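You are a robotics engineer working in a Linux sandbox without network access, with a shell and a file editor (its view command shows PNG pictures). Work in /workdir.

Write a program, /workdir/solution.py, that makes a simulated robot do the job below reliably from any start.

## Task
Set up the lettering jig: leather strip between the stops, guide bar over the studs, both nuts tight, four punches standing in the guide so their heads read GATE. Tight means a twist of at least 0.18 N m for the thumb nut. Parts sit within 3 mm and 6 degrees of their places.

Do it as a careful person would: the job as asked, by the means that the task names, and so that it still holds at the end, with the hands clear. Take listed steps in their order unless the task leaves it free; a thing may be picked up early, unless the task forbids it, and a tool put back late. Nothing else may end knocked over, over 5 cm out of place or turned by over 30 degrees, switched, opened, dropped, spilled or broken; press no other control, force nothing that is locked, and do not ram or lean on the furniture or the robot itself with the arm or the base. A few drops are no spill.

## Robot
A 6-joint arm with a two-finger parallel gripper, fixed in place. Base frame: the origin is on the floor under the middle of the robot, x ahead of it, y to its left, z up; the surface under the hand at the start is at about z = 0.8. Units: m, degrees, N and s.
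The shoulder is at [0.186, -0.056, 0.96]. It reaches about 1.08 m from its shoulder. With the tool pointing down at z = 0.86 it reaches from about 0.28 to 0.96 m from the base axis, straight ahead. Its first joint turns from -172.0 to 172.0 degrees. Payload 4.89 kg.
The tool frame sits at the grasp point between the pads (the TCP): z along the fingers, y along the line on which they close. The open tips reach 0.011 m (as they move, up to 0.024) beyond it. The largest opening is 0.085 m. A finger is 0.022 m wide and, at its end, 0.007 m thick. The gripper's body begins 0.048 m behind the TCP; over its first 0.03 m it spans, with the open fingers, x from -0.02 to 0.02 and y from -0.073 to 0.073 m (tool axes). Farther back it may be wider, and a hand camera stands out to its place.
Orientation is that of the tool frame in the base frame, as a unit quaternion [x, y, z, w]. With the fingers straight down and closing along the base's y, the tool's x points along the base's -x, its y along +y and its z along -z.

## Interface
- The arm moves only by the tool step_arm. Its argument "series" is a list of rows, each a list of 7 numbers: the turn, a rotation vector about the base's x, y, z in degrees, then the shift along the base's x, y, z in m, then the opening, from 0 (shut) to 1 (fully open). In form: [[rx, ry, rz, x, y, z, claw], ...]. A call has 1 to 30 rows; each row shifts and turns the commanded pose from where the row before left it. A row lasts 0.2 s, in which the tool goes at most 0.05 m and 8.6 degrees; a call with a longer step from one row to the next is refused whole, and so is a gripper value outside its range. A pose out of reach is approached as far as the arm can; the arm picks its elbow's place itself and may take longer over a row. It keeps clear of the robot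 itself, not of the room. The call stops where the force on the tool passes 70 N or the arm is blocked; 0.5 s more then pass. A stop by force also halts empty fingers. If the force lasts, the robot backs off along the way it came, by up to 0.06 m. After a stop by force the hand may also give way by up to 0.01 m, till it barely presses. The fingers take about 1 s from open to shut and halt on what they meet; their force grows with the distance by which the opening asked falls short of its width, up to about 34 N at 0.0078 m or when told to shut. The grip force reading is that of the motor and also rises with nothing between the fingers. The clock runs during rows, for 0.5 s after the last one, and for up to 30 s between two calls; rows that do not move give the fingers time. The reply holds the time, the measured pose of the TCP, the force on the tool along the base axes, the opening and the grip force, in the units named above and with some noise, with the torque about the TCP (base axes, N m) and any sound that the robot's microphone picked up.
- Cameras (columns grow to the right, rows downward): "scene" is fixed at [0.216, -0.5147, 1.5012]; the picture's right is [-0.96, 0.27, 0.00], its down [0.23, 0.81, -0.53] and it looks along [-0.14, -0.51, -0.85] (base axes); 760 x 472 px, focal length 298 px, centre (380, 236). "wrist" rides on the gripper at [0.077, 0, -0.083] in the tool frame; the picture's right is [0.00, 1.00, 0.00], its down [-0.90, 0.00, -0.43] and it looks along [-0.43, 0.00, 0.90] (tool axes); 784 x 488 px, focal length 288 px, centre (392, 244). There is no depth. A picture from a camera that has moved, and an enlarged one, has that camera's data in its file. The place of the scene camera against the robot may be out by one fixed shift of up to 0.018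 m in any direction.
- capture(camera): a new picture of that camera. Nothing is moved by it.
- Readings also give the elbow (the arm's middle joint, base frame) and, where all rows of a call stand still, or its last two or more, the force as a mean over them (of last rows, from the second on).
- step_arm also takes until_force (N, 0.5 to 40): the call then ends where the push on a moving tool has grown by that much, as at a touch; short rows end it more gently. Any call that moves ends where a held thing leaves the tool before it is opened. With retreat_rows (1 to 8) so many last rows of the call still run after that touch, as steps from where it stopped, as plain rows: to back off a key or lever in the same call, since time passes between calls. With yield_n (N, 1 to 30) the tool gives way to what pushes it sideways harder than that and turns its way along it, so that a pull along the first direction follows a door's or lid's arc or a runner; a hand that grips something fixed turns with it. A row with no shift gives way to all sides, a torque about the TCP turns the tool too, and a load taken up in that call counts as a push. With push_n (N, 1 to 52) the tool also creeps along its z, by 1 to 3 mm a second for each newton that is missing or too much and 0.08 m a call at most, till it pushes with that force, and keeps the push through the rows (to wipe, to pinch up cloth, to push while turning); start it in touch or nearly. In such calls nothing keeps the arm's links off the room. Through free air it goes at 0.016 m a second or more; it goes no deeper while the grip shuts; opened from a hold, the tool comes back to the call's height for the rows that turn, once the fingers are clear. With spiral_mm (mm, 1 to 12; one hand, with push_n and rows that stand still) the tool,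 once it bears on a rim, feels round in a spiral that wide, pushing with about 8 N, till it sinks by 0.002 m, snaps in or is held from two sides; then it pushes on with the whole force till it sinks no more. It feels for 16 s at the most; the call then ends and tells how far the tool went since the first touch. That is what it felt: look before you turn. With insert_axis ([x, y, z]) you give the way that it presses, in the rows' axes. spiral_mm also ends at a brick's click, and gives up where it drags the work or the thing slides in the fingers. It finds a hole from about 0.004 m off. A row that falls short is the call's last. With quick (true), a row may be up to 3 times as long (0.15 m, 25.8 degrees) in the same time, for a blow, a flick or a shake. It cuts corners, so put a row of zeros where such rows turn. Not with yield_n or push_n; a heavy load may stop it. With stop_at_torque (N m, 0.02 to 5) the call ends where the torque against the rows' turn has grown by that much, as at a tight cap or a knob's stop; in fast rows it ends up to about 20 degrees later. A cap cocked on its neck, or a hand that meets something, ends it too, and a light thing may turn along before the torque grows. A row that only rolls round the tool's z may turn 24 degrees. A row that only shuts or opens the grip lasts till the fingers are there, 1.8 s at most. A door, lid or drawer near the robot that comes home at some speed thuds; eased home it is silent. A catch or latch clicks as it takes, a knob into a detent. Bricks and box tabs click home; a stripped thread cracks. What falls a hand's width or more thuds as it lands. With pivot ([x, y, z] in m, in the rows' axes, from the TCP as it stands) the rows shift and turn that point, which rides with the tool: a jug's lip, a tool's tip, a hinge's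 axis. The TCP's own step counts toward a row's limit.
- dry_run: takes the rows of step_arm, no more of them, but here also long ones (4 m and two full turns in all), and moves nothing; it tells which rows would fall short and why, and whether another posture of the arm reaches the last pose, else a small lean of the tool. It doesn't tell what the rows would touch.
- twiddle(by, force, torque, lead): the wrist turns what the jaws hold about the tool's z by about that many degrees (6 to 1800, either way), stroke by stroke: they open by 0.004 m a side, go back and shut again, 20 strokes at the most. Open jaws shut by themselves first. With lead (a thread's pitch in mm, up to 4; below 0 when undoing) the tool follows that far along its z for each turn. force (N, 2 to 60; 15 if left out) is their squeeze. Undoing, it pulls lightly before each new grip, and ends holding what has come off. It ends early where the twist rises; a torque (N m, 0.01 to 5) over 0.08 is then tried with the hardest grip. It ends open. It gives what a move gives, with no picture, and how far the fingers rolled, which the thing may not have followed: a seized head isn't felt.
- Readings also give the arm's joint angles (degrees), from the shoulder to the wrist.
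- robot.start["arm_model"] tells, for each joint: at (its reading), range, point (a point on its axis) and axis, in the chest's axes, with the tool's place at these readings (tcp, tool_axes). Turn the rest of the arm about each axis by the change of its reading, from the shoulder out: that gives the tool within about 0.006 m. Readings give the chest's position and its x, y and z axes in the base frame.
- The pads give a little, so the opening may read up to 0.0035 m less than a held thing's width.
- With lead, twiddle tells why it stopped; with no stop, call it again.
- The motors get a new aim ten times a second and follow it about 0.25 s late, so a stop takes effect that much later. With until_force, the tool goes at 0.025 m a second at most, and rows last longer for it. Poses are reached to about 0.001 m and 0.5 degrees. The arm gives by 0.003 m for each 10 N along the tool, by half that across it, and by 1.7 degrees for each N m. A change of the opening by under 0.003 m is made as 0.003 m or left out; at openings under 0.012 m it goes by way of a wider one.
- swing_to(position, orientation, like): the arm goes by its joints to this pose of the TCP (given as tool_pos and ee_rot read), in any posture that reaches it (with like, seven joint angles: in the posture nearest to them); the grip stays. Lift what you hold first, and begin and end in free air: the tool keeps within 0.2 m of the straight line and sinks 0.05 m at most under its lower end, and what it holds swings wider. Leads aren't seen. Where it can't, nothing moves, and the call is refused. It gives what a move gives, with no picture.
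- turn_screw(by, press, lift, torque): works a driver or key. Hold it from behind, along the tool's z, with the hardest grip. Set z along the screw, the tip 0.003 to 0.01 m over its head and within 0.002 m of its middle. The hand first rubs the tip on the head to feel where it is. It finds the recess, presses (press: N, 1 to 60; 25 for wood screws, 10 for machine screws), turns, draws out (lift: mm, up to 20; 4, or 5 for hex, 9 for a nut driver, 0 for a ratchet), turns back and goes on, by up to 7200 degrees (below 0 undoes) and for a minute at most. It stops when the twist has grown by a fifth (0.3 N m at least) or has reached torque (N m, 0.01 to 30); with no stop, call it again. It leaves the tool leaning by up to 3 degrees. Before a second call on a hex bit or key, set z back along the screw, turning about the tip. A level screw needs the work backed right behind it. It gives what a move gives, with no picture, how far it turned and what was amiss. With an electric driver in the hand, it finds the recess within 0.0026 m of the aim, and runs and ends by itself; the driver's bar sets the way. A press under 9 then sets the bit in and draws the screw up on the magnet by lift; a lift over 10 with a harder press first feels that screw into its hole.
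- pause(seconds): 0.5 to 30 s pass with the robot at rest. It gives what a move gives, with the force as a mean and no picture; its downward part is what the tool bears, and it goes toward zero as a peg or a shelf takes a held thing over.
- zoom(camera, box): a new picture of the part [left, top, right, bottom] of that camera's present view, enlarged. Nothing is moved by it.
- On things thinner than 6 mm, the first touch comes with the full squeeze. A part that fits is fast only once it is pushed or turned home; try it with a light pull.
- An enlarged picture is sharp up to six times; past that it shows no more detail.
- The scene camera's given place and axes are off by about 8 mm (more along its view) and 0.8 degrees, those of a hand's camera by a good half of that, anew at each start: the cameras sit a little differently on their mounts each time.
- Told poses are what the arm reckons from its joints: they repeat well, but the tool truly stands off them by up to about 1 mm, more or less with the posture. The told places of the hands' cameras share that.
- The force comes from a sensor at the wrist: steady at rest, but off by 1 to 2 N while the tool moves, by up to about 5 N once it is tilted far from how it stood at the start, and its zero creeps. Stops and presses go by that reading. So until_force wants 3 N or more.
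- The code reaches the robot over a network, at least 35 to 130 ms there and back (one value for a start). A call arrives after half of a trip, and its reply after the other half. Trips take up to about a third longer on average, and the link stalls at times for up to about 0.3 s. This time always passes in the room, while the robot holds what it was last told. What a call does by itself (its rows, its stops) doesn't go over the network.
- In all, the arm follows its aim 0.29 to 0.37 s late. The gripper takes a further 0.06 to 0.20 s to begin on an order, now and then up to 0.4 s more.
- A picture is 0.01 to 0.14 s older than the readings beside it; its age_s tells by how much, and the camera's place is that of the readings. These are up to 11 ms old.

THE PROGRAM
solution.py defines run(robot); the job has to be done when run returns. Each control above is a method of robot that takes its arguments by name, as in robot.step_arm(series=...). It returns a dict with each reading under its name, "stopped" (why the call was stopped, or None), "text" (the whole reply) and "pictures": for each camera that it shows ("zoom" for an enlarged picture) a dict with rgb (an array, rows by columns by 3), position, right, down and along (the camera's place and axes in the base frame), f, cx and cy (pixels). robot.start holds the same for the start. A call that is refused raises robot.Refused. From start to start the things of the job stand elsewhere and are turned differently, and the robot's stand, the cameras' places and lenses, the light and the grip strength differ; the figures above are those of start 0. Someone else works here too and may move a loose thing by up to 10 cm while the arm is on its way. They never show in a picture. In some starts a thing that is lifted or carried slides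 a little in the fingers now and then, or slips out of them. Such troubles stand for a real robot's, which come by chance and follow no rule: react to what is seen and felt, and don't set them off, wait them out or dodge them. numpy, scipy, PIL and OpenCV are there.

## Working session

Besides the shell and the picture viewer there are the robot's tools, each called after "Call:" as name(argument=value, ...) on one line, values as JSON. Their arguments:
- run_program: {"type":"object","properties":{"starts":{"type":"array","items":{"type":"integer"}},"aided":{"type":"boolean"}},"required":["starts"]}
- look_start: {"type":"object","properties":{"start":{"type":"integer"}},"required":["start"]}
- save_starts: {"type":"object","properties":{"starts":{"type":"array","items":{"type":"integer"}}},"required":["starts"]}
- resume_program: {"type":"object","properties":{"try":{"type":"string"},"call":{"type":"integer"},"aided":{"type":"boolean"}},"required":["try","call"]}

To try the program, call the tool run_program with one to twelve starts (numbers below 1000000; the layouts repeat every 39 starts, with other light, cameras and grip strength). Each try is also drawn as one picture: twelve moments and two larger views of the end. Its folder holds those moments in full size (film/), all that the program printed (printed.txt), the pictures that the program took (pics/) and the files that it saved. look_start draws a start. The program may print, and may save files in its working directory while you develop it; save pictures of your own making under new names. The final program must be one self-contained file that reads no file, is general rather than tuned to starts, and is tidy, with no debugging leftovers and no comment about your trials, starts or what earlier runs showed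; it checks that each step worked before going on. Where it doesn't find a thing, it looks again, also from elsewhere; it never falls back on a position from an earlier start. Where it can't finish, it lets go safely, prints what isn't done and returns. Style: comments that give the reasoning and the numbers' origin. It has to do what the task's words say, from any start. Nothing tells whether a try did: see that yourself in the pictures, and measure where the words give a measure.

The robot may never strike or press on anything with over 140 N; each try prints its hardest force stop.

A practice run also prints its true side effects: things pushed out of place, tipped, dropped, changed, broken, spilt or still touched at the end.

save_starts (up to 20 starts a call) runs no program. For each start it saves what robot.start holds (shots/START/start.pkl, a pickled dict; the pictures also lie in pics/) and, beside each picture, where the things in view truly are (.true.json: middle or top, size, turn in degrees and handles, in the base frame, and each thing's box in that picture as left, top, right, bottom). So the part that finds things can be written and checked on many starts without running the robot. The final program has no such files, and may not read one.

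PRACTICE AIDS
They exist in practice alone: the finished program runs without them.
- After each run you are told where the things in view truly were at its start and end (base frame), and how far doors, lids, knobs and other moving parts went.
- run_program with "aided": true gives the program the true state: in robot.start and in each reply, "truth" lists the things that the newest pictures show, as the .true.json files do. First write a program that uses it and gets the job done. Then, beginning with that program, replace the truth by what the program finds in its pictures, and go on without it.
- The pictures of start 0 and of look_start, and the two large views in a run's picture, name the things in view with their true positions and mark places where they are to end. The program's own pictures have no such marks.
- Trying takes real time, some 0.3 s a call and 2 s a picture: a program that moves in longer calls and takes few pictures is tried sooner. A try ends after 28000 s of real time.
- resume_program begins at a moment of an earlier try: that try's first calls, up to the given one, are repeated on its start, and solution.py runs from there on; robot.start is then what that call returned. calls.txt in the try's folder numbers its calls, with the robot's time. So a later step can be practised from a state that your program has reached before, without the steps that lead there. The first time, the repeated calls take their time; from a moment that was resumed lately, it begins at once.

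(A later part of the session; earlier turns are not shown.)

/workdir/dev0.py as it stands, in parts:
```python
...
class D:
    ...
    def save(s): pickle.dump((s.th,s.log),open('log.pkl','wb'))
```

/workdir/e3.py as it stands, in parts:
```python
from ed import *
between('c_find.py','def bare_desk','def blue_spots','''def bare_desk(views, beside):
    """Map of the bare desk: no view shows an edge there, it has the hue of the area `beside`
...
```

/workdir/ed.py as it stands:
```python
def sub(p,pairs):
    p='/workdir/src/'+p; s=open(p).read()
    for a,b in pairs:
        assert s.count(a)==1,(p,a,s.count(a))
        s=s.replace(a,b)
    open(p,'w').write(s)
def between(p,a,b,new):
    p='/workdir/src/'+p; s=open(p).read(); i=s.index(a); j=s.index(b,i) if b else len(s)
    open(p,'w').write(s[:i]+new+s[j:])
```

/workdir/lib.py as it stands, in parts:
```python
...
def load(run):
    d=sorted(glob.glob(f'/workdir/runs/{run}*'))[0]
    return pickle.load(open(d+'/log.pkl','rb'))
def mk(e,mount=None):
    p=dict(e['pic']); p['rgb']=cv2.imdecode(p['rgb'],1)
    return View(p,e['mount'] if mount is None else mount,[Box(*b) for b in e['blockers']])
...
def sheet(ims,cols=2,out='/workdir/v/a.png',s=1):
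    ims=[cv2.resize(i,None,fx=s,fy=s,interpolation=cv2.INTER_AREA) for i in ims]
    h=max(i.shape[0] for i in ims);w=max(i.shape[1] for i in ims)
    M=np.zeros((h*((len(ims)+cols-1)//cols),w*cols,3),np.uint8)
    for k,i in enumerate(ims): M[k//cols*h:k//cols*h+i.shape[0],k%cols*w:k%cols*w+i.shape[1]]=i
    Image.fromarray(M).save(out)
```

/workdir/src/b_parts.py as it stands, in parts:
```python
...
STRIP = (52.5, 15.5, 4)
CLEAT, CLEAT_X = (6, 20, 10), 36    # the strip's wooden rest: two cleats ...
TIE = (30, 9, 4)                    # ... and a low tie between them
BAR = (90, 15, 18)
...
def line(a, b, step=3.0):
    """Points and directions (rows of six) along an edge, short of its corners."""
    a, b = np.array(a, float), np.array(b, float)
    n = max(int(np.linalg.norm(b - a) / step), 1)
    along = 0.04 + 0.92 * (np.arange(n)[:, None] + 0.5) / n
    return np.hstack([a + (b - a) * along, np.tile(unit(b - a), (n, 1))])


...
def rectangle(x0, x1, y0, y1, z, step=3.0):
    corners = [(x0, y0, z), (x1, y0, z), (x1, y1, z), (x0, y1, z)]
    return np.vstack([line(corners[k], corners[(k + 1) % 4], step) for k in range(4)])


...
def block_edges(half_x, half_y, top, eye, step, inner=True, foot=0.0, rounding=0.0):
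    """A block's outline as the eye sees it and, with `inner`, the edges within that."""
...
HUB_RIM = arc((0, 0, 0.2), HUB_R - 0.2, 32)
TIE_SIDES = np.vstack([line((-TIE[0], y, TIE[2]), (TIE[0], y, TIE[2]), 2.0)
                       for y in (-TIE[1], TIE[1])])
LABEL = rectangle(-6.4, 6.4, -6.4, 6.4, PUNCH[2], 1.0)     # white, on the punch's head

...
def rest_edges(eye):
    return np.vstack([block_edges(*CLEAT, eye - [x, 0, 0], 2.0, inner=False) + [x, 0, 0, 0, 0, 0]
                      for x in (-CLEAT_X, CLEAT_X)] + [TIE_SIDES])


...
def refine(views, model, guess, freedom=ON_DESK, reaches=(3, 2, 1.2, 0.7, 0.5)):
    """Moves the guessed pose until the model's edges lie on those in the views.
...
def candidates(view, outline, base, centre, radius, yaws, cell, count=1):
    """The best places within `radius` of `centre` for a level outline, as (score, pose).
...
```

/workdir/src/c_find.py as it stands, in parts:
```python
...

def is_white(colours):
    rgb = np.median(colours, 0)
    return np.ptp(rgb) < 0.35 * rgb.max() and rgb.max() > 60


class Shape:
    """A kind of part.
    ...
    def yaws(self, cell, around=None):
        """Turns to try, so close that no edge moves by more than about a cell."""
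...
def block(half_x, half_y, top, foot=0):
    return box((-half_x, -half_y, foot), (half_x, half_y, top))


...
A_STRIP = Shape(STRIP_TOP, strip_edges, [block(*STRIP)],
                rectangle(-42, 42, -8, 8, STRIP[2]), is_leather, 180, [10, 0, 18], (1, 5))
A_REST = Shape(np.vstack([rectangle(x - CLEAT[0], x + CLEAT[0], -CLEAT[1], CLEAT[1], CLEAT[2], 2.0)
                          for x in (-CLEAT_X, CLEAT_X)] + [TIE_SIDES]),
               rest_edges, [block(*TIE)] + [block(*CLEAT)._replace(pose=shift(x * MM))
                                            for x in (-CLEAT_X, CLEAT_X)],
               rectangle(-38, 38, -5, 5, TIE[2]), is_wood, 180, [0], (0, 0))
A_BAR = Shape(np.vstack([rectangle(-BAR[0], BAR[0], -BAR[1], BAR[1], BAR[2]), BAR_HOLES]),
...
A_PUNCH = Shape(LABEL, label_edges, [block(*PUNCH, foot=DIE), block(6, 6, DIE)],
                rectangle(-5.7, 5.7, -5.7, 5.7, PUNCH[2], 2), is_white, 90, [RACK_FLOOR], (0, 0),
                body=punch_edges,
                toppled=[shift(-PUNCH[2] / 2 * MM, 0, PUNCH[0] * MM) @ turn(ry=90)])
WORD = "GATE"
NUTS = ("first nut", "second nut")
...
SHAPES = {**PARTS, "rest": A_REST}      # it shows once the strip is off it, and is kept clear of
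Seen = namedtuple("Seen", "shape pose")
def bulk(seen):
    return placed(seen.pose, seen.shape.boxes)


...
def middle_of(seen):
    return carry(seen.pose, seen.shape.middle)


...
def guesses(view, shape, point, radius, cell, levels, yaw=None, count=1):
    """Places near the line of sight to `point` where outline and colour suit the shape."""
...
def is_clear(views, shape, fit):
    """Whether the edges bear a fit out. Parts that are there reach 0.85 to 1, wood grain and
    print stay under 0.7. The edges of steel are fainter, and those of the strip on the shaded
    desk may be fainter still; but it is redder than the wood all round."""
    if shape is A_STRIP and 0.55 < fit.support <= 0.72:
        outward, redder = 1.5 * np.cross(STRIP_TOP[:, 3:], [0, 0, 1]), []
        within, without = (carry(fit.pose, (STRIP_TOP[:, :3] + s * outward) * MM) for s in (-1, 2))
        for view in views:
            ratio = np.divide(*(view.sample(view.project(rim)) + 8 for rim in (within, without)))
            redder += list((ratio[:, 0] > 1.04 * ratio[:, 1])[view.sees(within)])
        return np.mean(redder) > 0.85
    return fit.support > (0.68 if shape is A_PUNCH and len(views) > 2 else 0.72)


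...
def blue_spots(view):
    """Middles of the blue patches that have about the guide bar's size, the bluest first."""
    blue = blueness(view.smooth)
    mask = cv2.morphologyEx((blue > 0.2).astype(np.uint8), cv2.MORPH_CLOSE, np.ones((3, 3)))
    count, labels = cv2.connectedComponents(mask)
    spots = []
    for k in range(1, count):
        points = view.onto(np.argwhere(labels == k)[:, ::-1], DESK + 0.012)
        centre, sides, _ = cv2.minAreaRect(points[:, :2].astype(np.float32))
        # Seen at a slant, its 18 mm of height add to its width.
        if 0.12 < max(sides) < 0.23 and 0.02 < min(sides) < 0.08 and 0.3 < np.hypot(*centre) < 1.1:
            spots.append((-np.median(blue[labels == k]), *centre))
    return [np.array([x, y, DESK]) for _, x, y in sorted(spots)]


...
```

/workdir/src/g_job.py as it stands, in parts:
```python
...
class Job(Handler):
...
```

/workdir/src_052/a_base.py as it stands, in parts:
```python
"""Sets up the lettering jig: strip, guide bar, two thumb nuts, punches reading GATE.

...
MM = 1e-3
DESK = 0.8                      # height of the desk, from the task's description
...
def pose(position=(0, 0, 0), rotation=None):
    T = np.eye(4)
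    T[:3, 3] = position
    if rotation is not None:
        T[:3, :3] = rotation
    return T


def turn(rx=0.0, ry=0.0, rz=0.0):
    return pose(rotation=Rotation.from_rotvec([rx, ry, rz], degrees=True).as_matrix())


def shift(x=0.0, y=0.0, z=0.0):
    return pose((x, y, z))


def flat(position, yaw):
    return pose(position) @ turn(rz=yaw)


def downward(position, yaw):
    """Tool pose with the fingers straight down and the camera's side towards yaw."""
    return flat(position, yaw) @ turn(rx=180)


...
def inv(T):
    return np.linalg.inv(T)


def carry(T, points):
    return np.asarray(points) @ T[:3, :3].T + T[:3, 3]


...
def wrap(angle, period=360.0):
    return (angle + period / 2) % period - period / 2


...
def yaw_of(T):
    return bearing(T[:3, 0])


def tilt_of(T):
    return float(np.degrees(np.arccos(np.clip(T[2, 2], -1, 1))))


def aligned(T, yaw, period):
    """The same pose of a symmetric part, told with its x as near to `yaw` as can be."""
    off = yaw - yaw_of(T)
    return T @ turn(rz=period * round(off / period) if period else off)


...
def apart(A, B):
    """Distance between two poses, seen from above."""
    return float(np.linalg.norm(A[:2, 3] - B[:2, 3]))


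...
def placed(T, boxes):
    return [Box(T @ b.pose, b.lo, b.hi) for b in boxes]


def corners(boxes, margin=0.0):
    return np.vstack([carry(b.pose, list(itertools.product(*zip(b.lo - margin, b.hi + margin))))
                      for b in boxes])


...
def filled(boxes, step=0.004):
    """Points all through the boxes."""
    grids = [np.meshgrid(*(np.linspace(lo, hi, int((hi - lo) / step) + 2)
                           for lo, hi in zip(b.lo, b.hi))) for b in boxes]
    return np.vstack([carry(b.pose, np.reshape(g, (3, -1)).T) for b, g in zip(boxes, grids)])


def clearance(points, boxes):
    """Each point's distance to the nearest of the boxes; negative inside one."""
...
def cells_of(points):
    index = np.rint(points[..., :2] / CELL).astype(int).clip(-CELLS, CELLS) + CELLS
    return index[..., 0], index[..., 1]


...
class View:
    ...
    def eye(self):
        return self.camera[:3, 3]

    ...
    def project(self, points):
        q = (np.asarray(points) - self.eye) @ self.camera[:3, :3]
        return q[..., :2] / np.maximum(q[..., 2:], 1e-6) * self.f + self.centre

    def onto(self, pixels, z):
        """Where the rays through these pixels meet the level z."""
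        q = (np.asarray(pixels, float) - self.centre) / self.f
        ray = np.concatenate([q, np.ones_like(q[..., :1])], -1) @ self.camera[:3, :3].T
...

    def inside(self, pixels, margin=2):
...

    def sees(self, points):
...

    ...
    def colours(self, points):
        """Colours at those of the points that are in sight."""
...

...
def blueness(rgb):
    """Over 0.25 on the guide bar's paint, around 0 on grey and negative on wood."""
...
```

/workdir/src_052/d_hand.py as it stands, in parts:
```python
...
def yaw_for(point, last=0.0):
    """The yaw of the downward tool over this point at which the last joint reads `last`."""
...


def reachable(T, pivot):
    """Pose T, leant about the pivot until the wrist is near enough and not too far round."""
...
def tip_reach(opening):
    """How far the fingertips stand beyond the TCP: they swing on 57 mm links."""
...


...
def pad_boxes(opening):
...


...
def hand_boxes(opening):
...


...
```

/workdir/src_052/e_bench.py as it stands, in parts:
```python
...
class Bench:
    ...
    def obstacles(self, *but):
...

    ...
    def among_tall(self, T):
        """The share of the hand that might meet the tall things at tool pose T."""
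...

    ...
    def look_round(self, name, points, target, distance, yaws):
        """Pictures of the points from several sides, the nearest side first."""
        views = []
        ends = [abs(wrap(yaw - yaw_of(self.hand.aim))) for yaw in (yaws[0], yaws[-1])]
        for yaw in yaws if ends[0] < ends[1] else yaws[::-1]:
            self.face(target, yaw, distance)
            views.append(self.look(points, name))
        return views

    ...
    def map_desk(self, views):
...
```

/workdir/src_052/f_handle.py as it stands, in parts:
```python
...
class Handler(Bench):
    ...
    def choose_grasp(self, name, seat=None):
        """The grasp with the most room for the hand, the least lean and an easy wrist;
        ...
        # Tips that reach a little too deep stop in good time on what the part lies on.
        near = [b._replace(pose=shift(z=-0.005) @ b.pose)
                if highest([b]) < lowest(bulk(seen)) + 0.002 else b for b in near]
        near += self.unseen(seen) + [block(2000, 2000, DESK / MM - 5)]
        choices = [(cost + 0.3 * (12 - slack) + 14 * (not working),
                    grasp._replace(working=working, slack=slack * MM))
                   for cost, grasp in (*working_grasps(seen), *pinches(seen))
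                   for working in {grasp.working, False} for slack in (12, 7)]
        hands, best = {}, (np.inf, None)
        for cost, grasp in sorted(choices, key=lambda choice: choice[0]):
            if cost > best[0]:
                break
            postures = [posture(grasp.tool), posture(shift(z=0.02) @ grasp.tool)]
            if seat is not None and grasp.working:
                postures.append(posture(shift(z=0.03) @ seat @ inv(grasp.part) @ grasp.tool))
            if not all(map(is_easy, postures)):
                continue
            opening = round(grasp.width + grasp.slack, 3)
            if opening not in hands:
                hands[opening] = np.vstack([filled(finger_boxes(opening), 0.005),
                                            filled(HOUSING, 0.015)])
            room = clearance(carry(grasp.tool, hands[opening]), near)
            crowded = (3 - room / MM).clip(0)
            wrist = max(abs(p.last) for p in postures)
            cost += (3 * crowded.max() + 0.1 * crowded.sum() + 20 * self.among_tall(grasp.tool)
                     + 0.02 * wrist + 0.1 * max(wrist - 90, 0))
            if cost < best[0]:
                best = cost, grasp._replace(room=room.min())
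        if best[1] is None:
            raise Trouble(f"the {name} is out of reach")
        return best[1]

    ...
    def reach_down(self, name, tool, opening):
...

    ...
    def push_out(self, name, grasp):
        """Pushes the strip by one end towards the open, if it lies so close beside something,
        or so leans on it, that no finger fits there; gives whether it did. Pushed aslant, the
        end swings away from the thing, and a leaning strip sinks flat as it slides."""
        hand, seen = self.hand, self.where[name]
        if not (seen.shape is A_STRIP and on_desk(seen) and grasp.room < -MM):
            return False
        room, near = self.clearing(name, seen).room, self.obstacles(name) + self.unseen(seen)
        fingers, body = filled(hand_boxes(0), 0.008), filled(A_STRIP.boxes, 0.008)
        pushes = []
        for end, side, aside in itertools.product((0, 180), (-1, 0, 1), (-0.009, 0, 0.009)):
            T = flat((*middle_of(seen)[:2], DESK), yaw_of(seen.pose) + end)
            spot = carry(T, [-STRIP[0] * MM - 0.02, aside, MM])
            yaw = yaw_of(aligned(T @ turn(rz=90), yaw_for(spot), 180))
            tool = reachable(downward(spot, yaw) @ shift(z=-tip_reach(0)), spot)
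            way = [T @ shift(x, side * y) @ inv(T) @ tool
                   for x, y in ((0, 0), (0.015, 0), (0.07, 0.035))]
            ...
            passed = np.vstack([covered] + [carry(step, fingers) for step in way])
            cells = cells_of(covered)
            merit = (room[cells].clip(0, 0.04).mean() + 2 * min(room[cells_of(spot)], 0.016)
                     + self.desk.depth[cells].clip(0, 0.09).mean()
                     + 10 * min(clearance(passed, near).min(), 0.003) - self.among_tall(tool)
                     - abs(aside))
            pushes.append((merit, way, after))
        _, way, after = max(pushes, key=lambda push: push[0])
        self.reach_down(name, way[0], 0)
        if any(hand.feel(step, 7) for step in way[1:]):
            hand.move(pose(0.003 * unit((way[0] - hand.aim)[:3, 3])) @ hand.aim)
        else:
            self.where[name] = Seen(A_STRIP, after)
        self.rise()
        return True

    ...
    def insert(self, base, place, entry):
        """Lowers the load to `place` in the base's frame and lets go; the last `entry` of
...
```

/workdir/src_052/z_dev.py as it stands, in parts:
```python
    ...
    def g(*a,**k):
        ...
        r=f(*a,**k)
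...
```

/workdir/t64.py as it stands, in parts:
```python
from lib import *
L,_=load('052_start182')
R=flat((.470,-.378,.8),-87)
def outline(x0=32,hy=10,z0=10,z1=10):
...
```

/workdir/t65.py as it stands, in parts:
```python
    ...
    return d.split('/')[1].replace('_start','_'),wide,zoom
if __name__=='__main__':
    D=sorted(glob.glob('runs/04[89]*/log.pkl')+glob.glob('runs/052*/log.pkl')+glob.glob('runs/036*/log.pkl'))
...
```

```bash
cd /workdir && cat > t66.py <<'E'
from lib import *
Z=[]; first=[]
for d in sorted(glob.glob('runs/04[89]*/log.pkl')+glob.glob('runs/052*/log.pkl')):
    L,_=pickle.load(open(d,'rb')); R=S=None; n=0; k=0
    for e in L:
        for t in e['truth'] or []:
            if t['name']=='wooden rest': R=flat((*t['centre'][:2],.8),t['yaw'])
            if t['name']=='leather strip': S=flat(t['centre'],t['yaw'])
        if R is None or S is None: continue
        p=e['pic']
        if apart(R,S)<0.06:
            if e['tag']=='survey' and p['f']<400 and k<1:
                k+=1; v=mk(e); first+=['%.2f@%.0f/%.0f'%(s,apart(T,R)*1e3,wrap(yaw_of(T)-yaw_of(R),180)) for s,T in guesses(v,A_REST,v.onto(v.centre,.8),.35,.002,[.8],count=30) if s>.48]
            continue
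        if p['f']>400 and n<4 and np.linalg.norm(np.array(p['position'])-R[:3,3])/p['f']<.0007:
            v=mk(e); W=carry(R,A_REST.outline[:,:3]*MM)
            if v.sees(W).all() and v.inside(v.project(W),15).all(): Z.append((v,R)); n+=1
print(len(Z),first)
for hy,z,rnd in itertools.product((8,9,10),(3,5,7),(0,.7)):
    def m(eye):
        c=np.vstack([block_edges(*CLEAT, eye - [x, 0, 0], 2.0, inner=False,rounding=rnd) + [x, 0, 0, 0, 0, 0] for x in (-CLEAT_X, CLEAT_X)])
        c=c[(np.abs(c[:,:2])>[32,10]).any(1)]
        return np.vstack([c]+[line((-26,y,z*(y*eye[1]<hy*hy)),(26,y,z*(y*eye[1]<hy*hy)),2.) for y in (-hy,hy)])
    F=[refine([v],m,R) for v,R in Z]; s=[f.support for f in F]
    print(hy,z,rnd,'%.3f %.2f d%.1f'%(np.mean(s),min(s),np.mean([apart(f.pose,R)*1e3 for f,(v,R) in zip(F,Z)])),end=' | ')
E
timeout 560 python3 t66.py
```

```text
18 []
8 3 0 0.813 0.68 d0.9 | 8 3 0.7 0.834 0.69 d0.9 | 8 5 0 0.835 0.68 d0.9 | 8 5 0.7 0.852 0.69 d1.0 | 8 7 0 0.845 0.69 d0.8 | 8 7 0.7 0.856 0.69 d1.0 | 9 3 0 0.849 0.71 d1.1 | 9 3 0.7 0.852 0.69 d1.1 | 9 5 0 0.861 0.72 d1.0 | 9 5 0.7 0.868 0.72 d0.9 | 9 7 0 0.892 0.81 d0.9 | 9 7 0.7 0.895 0.83 d0.9 | 10 3 0 0.850 0.75 d0.8 | 10 3 0.7 0.855 0.75 d0.8 | 10 5 0 0.855 0.75 d0.8 | 10 5 0.7 0.857 0.77 d0.9 | 10 7 0 0.856 0.77 d0.9 | 10 7 0.7 0.846 0.78 d1.0 | 
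```

```bash
cd /workdir && cat > /tmp/e.py <<'E'
import sys; sys.path.insert(0,'/workdir')
from ed import *
sub('b_parts.py',[
('''TIE = (30, 9, 4)                    # ... and a low tie between them''','''TIE = (30, 9, 8)                    # ... and a lower tie between them'''),
('''TIE_SIDES = np.vstack([line((-TIE[0], y, TIE[2]), (TIE[0], y, TIE[2]), 2.0)
                       for y in (-TIE[1], TIE[1])])
''','''REST_TOP = np.vstack(
    [rectangle(x - CLEAT[0], x + CLEAT[0], -CLEAT[1], CLEAT[1], CLEAT[2], 2.0)
     for x in (-CLEAT_X, CLEAT_X)]
    + [line((-TIE[0], y, TIE[2]), (TIE[0], y, TIE[2]), 2.0) for y in (-TIE[1], TIE[1])])
'''),
('''    return np.vstack([block_edges(*CLEAT, eye - [x, 0, 0], 2.0, inner=False) + [x, 0, 0, 0, 0, 0]
                      for x in (-CLEAT_X, CLEAT_X)] + [TIE_SIDES])
''','''    edges = np.vstack([block_edges(*size, eye - [x, 0, 0], 2.0, inner=False) + [x, 0, 0, 0, 0, 0]
                       for size, x in ((CLEAT, -CLEAT_X), (TIE, 0), (CLEAT, CLEAT_X))])
    joint = (np.abs(np.abs(edges[:, 0]) - TIE[0]) < 3) & (np.abs(edges[:, 1]) < TIE[1] + 1)
    return edges[~joint]
''')])
sub('c_find.py',[
('''A_REST = Shape(np.vstack([rectangle(x - CLEAT[0], x + CLEAT[0], -CLEAT[1], CLEAT[1], CLEAT[2], 2.0)
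                          for x in (-CLEAT_X, CLEAT_X)] + [TIE_SIDES]),
               rest_edges, [block(*TIE)] + [block(*CLEAT)._replace(pose=shift(x * MM))
                                            for x in (-CLEAT_X, CLEAT_X)],
''','''A_REST = Shape(REST_TOP, rest_edges, [block(*TIE)] + [block(*CLEAT)._replace(pose=shift(x * MM))
                                                      for x in (-CLEAT_X, CLEAT_X)],
'''),
('''        return np.mean(redder) > 0.85''','''        return sum(redder) > 0.85 * len(redder)'''),
])
E
python3 /tmp/e.py; sed -i '/^for hy,z,rnd/,$d' t66.py; cat >> t66.py <<'E'
for z in (7,8,9):
    TIE=(30,9,z); import lib; lib.TIE=TIE
    s=[refine([v],rest_edges,R).support for v,R in Z]; print(z,'%.3f %.2f'%(np.mean(s),min(s)))
E
python3 t66.py; grep -n "np.mean(\|np.median(\|\.mean()" src/[a-y]*.py | cut -c1-140 | grep -v "colours, 0" 
cat > t67.py <<'E'
from lib import *
rows=[]
for d in sorted(glob.glob('runs/04[89]*/log.pkl')+glob.glob('runs/052*/log.pkl')+glob.glob('runs/036*/log.pkl')):
    L,_=pickle.load(open(d,'rb')); P=None
    E=[e for e in L if e['tag']=='survey' and e['pic']['f']<400][:1]
    for e in E:
        P=[t['centre'] for t in e['truth'] if t['name']=='letter punch']
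        v=mk(e); out=[]
        for s,T in candidates(v,LABEL,.805,v.onto(v.centre,.865),.35,A_PUNCH.yaws(.0012),.0012,30):
            c=v.colours(carry(T,A_PUNCH.face))
            if s>.52 and len(c)>5:
                c=np.median(c,0); ring=v.colours(carry(T,rectangle(-11,11,-11,11,60,2)[:,:3]*MM)); r=np.median(ring,0)
                true=any(np.hypot(*(T[:2,3]-p[:2]))<.005 for p in P)
                rows.append((true,s,np.ptp(c)/c.max(),c.max(),c[2]/r[2],blueness(c),len(rows) and 0,int(d.split('start')[1].split('/')[0])))
R=np.array(rows); np.save('/tmp/R.npy',R); t=R[:,0]>0
print('true',t.sum(),[np.percentile(R[t,k],[0,2,50,98,100]).round(2).tolist() for k in (1,2,3,4)])
for lim in (.35,.42,.5):
    ok=(R[:,2]<lim)&(R[:,3]>60); n=[(ok&~t&(R[:,7]==s)).sum() for s in set(R[:,7])]
    hi=[(ok&~t&(R[:,7]==s)&(R[:,1]>R[t&(R[:,7]==s),1].min(initial=1))).sum() for s in set(R[:,7])]
    print(lim,'true kept',(ok&t).sum(),'false/view',np.mean(n).round(1),max(n),'ranked above a true',np.mean(hi).round(1),max(hi))
E
timeout 500 python3 t67.py
```

```text
18 []
7 0.884 0.81
8 0.888 0.82
9 0.887 0.81
src/b_parts.py:201:    profile = np.mean([view.sample(across + k * along[:, None]) for k in (-2, 0, 2)], 0)
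src/b_parts.py:261:    halves = [marks[half].mean() for half in (lengthwise, ~lengthwise) if half.sum() >= 8]
src/b_parts.py:262:    return float(np.mean(halves)), len(marks)
src/b_parts.py:314:    field, steps = edge_field(view, centre, base + outline[:, 2].mean() * MM,
src/b_parts.py:362:    return nudge(x[:6]), apply(x), float(np.median(np.abs(residuals(x))))
src/c_find.py:17:    plain = np.median(np.abs(np.diff(np.log(colours[:, 1] + 5)))) < 0.06
src/c_find.py:54:        self.top = np.array([0, 0, outline[:, 2].mean() * MM])
src/c_find.py:203:                           np.mean([wrap(yaw_of(f[0][1]) - yaw) for f in found]) + yaw))
src/c_find.py:233:    wood = seen & (np.linalg.norm(hues - np.median(hues[seen & sample], 0), axis=3) < 0.16)
src/c_find.py:254:            spots.append((-np.median(blue[labels == k]), *centre))
src/c_find.py:310:        near = np.mean([widened(sharp, int(reach * MM / pixel_size)) for reach in reaches], 0)
src/c_find.py:360:        size = np.mean([view.pixel_size(centre) for view in self.views])
src/e_bench.py:56:        return np.mean(self.desk.tall[cells_of(points)] & (points[:, 2] < PENCILS))
src/f_handle.py:132:                cost += 1 - self.low[cells].mean() + 20 * (points[:, 2] < self.ground[cells]).any()
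src/f_handle.py:340:                ends.append((np.median(view.colours(carry(end, A_PUNCH.face))), len(ends), end))
src/f_handle.py:392:            merit = (room[cells].clip(0, 0.04).mean() + 2 * min(room[cells_of(spot)], 0.016)
src/f_handle.py:393:                     + self.desk.depth[cells].clip(0, 0.09).mean()
true 160 [[0.52, 0.55, 0.76, 0.85, 0.87], [0.01, 0.06, 0.17, 0.35, 0.38], [99.9, 122.43, 182.56, 219.43, 226.57], [0.79, 0.91, 2.47, 3.61, 4.4]]
0.35 true kept 156 false/view 0.4 2 ranked above a true 0.1 1
0.42 true kept 160 false/view 0.5 3 ranked above a true 0.2 3
0.5 true kept 160 false/view 1.4 5 ranked above a true 0.8 5
```

```bash
cd /workdir && cat > /tmp/e.py <<'E'
import sys; sys.path.insert(0,'/workdir')
from ed import *
sub('c_find.py',[('''def is_white(colours):
    rgb = np.median(colours, 0)
    return np.ptp(rgb) < 0.35 * rgb.max()''','''def is_white(colours):
    """From afar a label blurs into the wood, and a camera's cast may tint it further."""
    rgb = np.median(colours, 0)
    return np.ptp(rgb) < 0.46 * rgb.max()''')])
sub('e_bench.py',[('''        views = []
        for view, target in itertools.islice(''','''        views = []
        self.where.pop("rest", None)    # light, and measured at no other time
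        for view, target in itertools.islice(''')])
sub('f_handle.py',[
('''        hands, best = {}, (np.inf, None)
''','''        # A flat strip is better taken by its very end than pushed about to make room.
        no_room = 20 * (seen.shape is A_STRIP and tilt_of(seen.pose) < 5)
        hands, best = {}, (np.inf, None)
'''),
('''+ 20 * self.among_tall(grasp.tool)
                     + 0.02 * wrist''','''+ 20 * self.among_tall(grasp.tool)
                     + no_room * (room.min() < -MM) + 0.02 * wrist'''),
])
between('f_handle.py','''        fingers, body = filled(hand_boxes(0), 0.008)''','''        self.reach_down(name, way[0], 0)''','''        rest = bulk(self.where["rest"]) if "rest" in self.where else []
        fingers, body = filled(hand_boxes(0), 0.008), filled(A_STRIP.boxes, 0.008)
        pushes = []
        for end, side, aside, far in itertools.product((0, 180), (-1, 0, 1), (-0.009, 0, 0.009),
                                                       (0.055, 0.028)):
            T = flat((*middle_of(seen)[:2], DESK), yaw_of(seen.pose) + end)
            spot = carry(T, [-STRIP[0] * MM - 0.02, aside, MM])
            yaw = yaw_of(aligned(T @ turn(rz=90), yaw_for(spot), 180))
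            tool = reachable(downward(spot, yaw) @ shift(z=-tip_reach(0)), spot)
            if clearance(carry(tool, fingers), near).min() < -MM:
                continue
            way = [T @ shift(x, side * y) @ inv(T) @ tool
                   for x, y in ((0, 0), (0.015, 0), (0.015 + far, 0.64 * far))]
            # Its far end may follow sideways, or not.
            swerve = side * np.degrees(0.64 * far / (2 * STRIP[0] * MM)) / 2
            after = T @ shift(far, side * 0.32 * far) @ turn(rz=-swerve)
            covered = np.vstack([carry(after @ turn(rz=a), body) for a in (-swerve, swerve)])
            ahead = covered[carry(inv(T), covered)[:, 0] > STRIP[0] * MM]
            passed = np.vstack([covered] + [carry(step, fingers) for step in way])
            cells = cells_of(covered)
            # The parts may be nudged, but the rest is to stay as it is.
            merit = (room[cells].clip(0, 0.04).mean() + 2 * min(room[cells_of(spot)], 0.016)
                     + self.desk.depth[cells].clip(0, 0.09).mean() + 0.2 * far - abs(aside)
                     + 10 * min(clearance(passed, near).min(), 0.003) - self.among_tall(tool)
                     + 20 * min(clearance(ahead, rest).min(), 0.006))
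            pushes.append((merit, way, after))
        if not pushes:
            return False
        _, way, after = max(pushes, key=lambda push: push[0])
''')
E
cat ed.py; python3 /tmp/e.py; sed -n '/def push_out/,/return True/p' src/f_handle.py | tail -14
```

```text
def sub(p,pairs):
    p='/workdir/src/'+p; s=open(p).read()
    for a,b in pairs:
        assert s.count(a)==1,(p,a,s.count(a))
        s=s.replace(a,b)
    open(p,'w').write(s)
def between(p,a,b,new):
    p='/workdir/src/'+p; s=open(p).read(); i=s.index(a); j=s.index(b,i) if b else len(s)
    open(p,'w').write(s[:i]+new+s[j:])
                     + self.desk.depth[cells].clip(0, 0.09).mean() + 0.2 * far - abs(aside)
                     + 10 * min(clearance(passed, near).min(), 0.003) - self.among_tall(tool)
                     + 20 * min(clearance(ahead, rest).min(), 0.006))
            pushes.append((merit, way, after))
        if not pushes:
            return False
        _, way, after = max(pushes, key=lambda push: push[0])
        self.reach_down(name, way[0], 0)
        if any(hand.feel(step, 7) for step in way[1:]):
            hand.move(pose(0.003 * unit((way[0] - hand.aim)[:3, 3])) @ hand.aim)
        else:
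            self.where[name] = Seen(A_STRIP, after)
        self.rise()
        return True
```

```bash
cd /workdir && cat > t68.py <<'E'
from lib import *
import sys,time
rng=np.random.default_rng(1); N=Counter(); ims=[]; keep=[]
class H:
    def feel(s,*a): return False
def job(run):
    L,_=load(run); j=Job.__new__(Job); j.where={}; j.rack={}; j.load=None; j.bumps=[]; j.prop=[]; j.shunned=[]; j.hand=H(); j.rise=lambda:0
    E=[e for e in L if e['tag']=='survey' and e['pic']['f']<400][:3]; nuts=list(NUTS); let=list(WORD)
    for t in E[0]['truth']:
        n={'lettering jig':'jig','guide bar':'bar','wooden rest':'rest','leather strip':'strip'}.get(t['name']) or (t['name']=='thumb nut' and nuts.pop()) or (t['name']=='letter punch' and let.pop())
        if n: j.where[n]=Seen(SHAPES[n],flat((*t['centre'][:2],.805 if n in WORD else .8),t['yaw']))
        if n and n in WORD: j.rack[n]=j.where[n].pose
    j.map_desk([mk(e) for e in E]); return j
def pic(j,S,tool,op,txt):
    im=np.full((220,220,3),255,np.uint8); f=lambda P:((P[:,:2]-S[:2,3])*800+110).astype(np.int32)
    for b in j.obstacles('strip'): cv2.fillConvexPoly(im,cv2.convexHull(f(corners([b]))),(150,150,150))
    cv2.fillConvexPoly(im,cv2.convexHull(f(corners(bulk(Seen(A_STRIP,S))))),(220,130,70))
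    cv2.polylines(im,[cv2.convexHull(f(corners(bulk(j.where['strip']))))],True,(0,160,0),1)
    for b in placed(tool,pad_boxes(op)): cv2.polylines(im,[cv2.convexHull(f(corners([b])))],True,(0,0,255),1)
    cv2.putText(im,txt,(3,12),0,.4,(200,0,0),1); cv2.rectangle(im,(0,0),(219,219),(0,0,0)); return im
def decide(j,S):
    j.where['strip']=Seen(A_STRIP,S); g=j.choose_grasp('strip'); at=[]; j.reach_down=lambda n,T,o:at.append(T)
    if j.push_out('strip',g): k='push'; ims.append(pic(j,S,at[0],0,'push %.0f'%(g.room*1e3)))
    elif g.room<-MM: k='blocked'; ims.append(pic(j,S,g.tool,g.width+g.slack,'BLOCKED %.0f'%(g.room*1e3)))
    else: k='work' if g.working else 'end'
    N[k]+=1; return k
if __name__=='__main__':
  t0=time.time(); print('182:',decide(job('052_start182'),flat((.536,-.404,.8),-55)))
  for run in ('052_start181','052_start182','052_start188','049_start1021','049_start1064','049_start1152','049_start1009','049_start1111'):
    j=job(run)
    if 'rest' not in j.where: continue
    a,b=j.where['rest'].pose[:3,3],j.where['jig'].pose[:3,3]; n=0
    while n<12 and time.time()-t0<500:
        S=flat(a+(b-a)*rng.uniform(.2,.9)+rng.normal(0,.02,3)*[1,1,0],rng.uniform(0,180))
        if 0<clearance(filled(bulk(Seen(A_STRIP,S))),j.obstacles('strip')).min()<.012: decide(j,S); n+=1
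  print(N,time.time()-t0); sheet(ims[:18],6)
E
timeout 570 python3 t68.py
```

```text
Traceback (most recent call last):
  File "/workdir/t68.py", line 28, in <module>
    t0=time.time(); print('182:',decide(job('052_start182'),flat((.536,-.404,.8),-55)))
                                 ~~~~~~^^^^^^^^^^^^^^^^^^^^^^^^^^^^^^^^^^^^^^^^^^^^^^^
  File "/workdir/t68.py", line 22, in decide
    j.where['strip']=Seen(A_STRIP,S); g=j.choose_grasp('strip'); at=[]; j.reach_down=lambda n,T,o:at.append(T)
                                        ~~~~~~~~~~~~~~^^^^^^^^^
  File "/workdir/src/f_handle.py", line 201, in choose_grasp
    cost += (3 * crowded.max() + 0.1 * crowded.sum() + 20 * self.among_tall(grasp.tool)
                                                            ~~~~~~~~~~~~~~~^^^^^^^^^^^^
  File "/workdir/src/e_bench.py", line 55, in among_tall
    points = filled(placed(T, hand_boxes(self.hand.opening)), 0.03)
                                         ^^^^^^^^^^^^^^^^^
AttributeError: 'H' object has no attribute 'opening'
```

View /workdir/v/a.png

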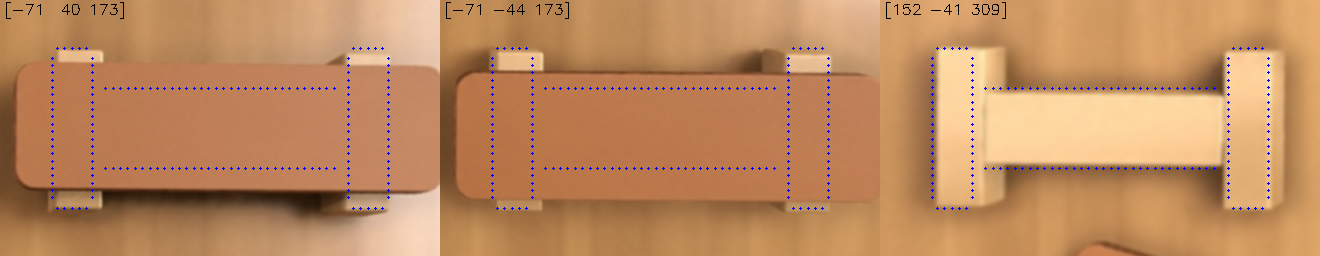

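```bash
cd /workdir && sed -i 's/^class H:/class H:\n    opening=.085/' t68.py && timeout 570 python3 t68.py
```

```text
182: end
Counter({'work': 73, 'end': 12, 'push': 12}) 236.73874354362488
```

```bash
cd /workdir && ls && cat build.sh && wc -l src/*.py && diff -r src src_052 | head -300
```

```text
__pycache__
build.sh
dev0.py
dr.sh
drops.py
e1.py
e2.py
e3.py
e4.py
e5.py
ed.py
ends.py
ev.sh
exp1.py
exp2.py
exp3.py
final_a.py
final_b.py
lib.py
m2.py
meas.py
mont.py
ortho.py
pc.py
pics
pp.py
runs
sh.py
sheet.py
shots
show.py
solution.py
src
src_011
src_018
src_019
src_027
src_028
src_030
src_035
src_052
start0
t1.py
t10.py
t11.py
t12.py
t2.py
t20.py
t3.py
t30.py
t31.py
t32.py
t33.py
t34.py
t35.py
t36.py
t37.py
t38.py
t4.py
t40.py
t41.py
t42.py
t43.py
t44.py
t45.py
t46.py
t47.py
t48.py
t49.py
t5.py
t50.py
t51.py
t52.py
t53.py
t54.py
t55.py
t56.py
t57.py
t58.py
t59.py
t6.py
t60.py
t61.py
t62.py
t63.py
t64.py
t65.py
t66.py
t67.py
t68.py
t7.py
t8.py
t9.py
tab.py
tl.py
tq.sh
tr.sh
v
x_d.py
x_drop.py
x_e.py
x_f.py
x_r.py
x_s.py
x_tight.py
#!/bin/sh
cd /workdir; if [ "$1" = final ]; then cat src/[a-y]_*.py > solution.py; else cat src/[a-z]_*.py "$@" > solution.py; fi; python3 -m py_compile solution.py && wc -l solution.py
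   273 src/a_base.py
   362 src/b_parts.py
   402 src/c_find.py
   231 src/d_hand.py
   323 src/e_bench.py
   486 src/f_handle.py
   279 src/g_job.py
    76 src/z_dev.py
  2432 total
diff -r src/b_parts.py src_052/b_parts.py
11,12d10
< CLEAT, CLEAT_X = (6, 20, 10), 36    # the strip's wooden rest: two cleats ...
< TIE = (30, 9, 8)                    # ... and a lower tie between them
114,117d111
< REST_TOP = np.vstack(
<     [rectangle(x - CLEAT[0], x + CLEAT[0], -CLEAT[1], CLEAT[1], CLEAT[2], 2.0)
<      for x in (-CLEAT_X, CLEAT_X)]
<     + [line((-TIE[0], y, TIE[2]), (TIE[0], y, TIE[2]), 2.0) for y in (-TIE[1], TIE[1])])
136,142d129
< 
< 
< def rest_edges(eye):
<     edges = np.vstack([block_edges(*size, eye - [x, 0, 0], 2.0, inner=False) + [x, 0, 0, 0, 0, 0]
<                        for size, x in ((CLEAT, -CLEAT_X), (TIE, 0), (CLEAT, CLEAT_X))])
<     joint = (np.abs(np.abs(edges[:, 0]) - TIE[0]) < 3) & (np.abs(edges[:, 1]) < TIE[1] + 1)
<     return edges[~joint]
diff -r src/c_find.py src_052/c_find.py
21,25d20
< def is_wood(colours):
<     red, green, blue = np.median(colours, 0)
<     return blue < 0.95 * green < red
< 
< 
32d26
<     """From afar a label blurs into the wood, and a camera's cast may tint it further."""
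34c28
<     return np.ptp(rgb) < 0.46 * rgb.max() and rgb.max() > 60
---
>     return np.ptp(rgb) < 0.35 * rgb.max() and rgb.max() > 60
86,88d79
< A_REST = Shape(REST_TOP, rest_edges, [block(*TIE)] + [block(*CLEAT)._replace(pose=shift(x * MM))
<                                                       for x in (-CLEAT_X, CLEAT_X)],
<                rectangle(-38, 38, -5, 5, TIE[2]), is_wood, 180, [0], (0, 0))
106,108c97,98
< PARTS = {"jig": A_JIG, "strip": A_STRIP, "bar": A_BAR,
<          **dict.fromkeys(NUTS, A_NUT), **dict.fromkeys(WORD, A_PUNCH)}
< SHAPES = {**PARTS, "rest": A_REST}      # it shows once the strip is off it, and is kept clear of
---
> SHAPES = {"jig": A_JIG, "strip": A_STRIP, "bar": A_BAR,
>           **dict.fromkeys(NUTS, A_NUT), **dict.fromkeys(WORD, A_PUNCH)}
189c179
<         return sum(redder) > 0.85 * len(redder)
---
>         return np.mean(redder) > 0.85
diff -r src/e_bench.py src_052/e_bench.py
307d306
<         self.where.pop("rest", None)    # light, and measured at no other time
diff -r src/f_handle.py src_052/f_handle.py
183,184d182
<         # A flat strip is better taken by its very end than pushed about to make room.
<         no_room = 20 * (seen.shape is A_STRIP and tilt_of(seen.pose) < 5)
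202c200
<                      + no_room * (room.min() < -MM) + 0.02 * wrist + 0.1 * max(wrist - 90, 0))
---
>                      + 0.02 * wrist + 0.1 * max(wrist - 90, 0))
380d377
<         rest = bulk(self.where["rest"]) if "rest" in self.where else []
383,384c380
<         for end, side, aside, far in itertools.product((0, 180), (-1, 0, 1), (-0.009, 0, 0.009),
<                                                        (0.055, 0.028)):
---
>         for end, side, aside in itertools.product((0, 180), (-1, 0, 1), (-0.009, 0, 0.009)):
389,390d384
<             if clearance(carry(tool, fingers), near).min() < -MM:
<                 continue
392c386
<                    for x, y in ((0, 0), (0.015, 0), (0.015 + far, 0.64 * far))]
---
>                    for x, y in ((0, 0), (0.015, 0), (0.07, 0.035))]
394,397c388,389
<             swerve = side * np.degrees(0.64 * far / (2 * STRIP[0] * MM)) / 2
<             after = T @ shift(far, side * 0.32 * far) @ turn(rz=-swerve)
<             covered = np.vstack([carry(after @ turn(rz=a), body) for a in (-swerve, swerve)])
<             ahead = covered[carry(inv(T), covered)[:, 0] > STRIP[0] * MM]
---
>             after = T @ shift(0.055, side * 0.017) @ turn(rz=-10 * side)
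>             covered = np.vstack([carry(after @ turn(rz=a * side), body) for a in (-10, 10)])
400d391
<             # The parts may be nudged, but the rest is to stay as it is.
402c393
<                      + self.desk.depth[cells].clip(0, 0.09).mean() + 0.2 * far - abs(aside)
---
>                      + self.desk.depth[cells].clip(0, 0.09).mean()
404c395
<                      + 20 * min(clearance(ahead, rest).min(), 0.006))
---
>                      - abs(aside))
406,407d396
<         if not pushes:
<             return False
diff -r src/g_job.py src_052/g_job.py
117c117
<         for name in PARTS:
---
>         for name in SHAPES:
```

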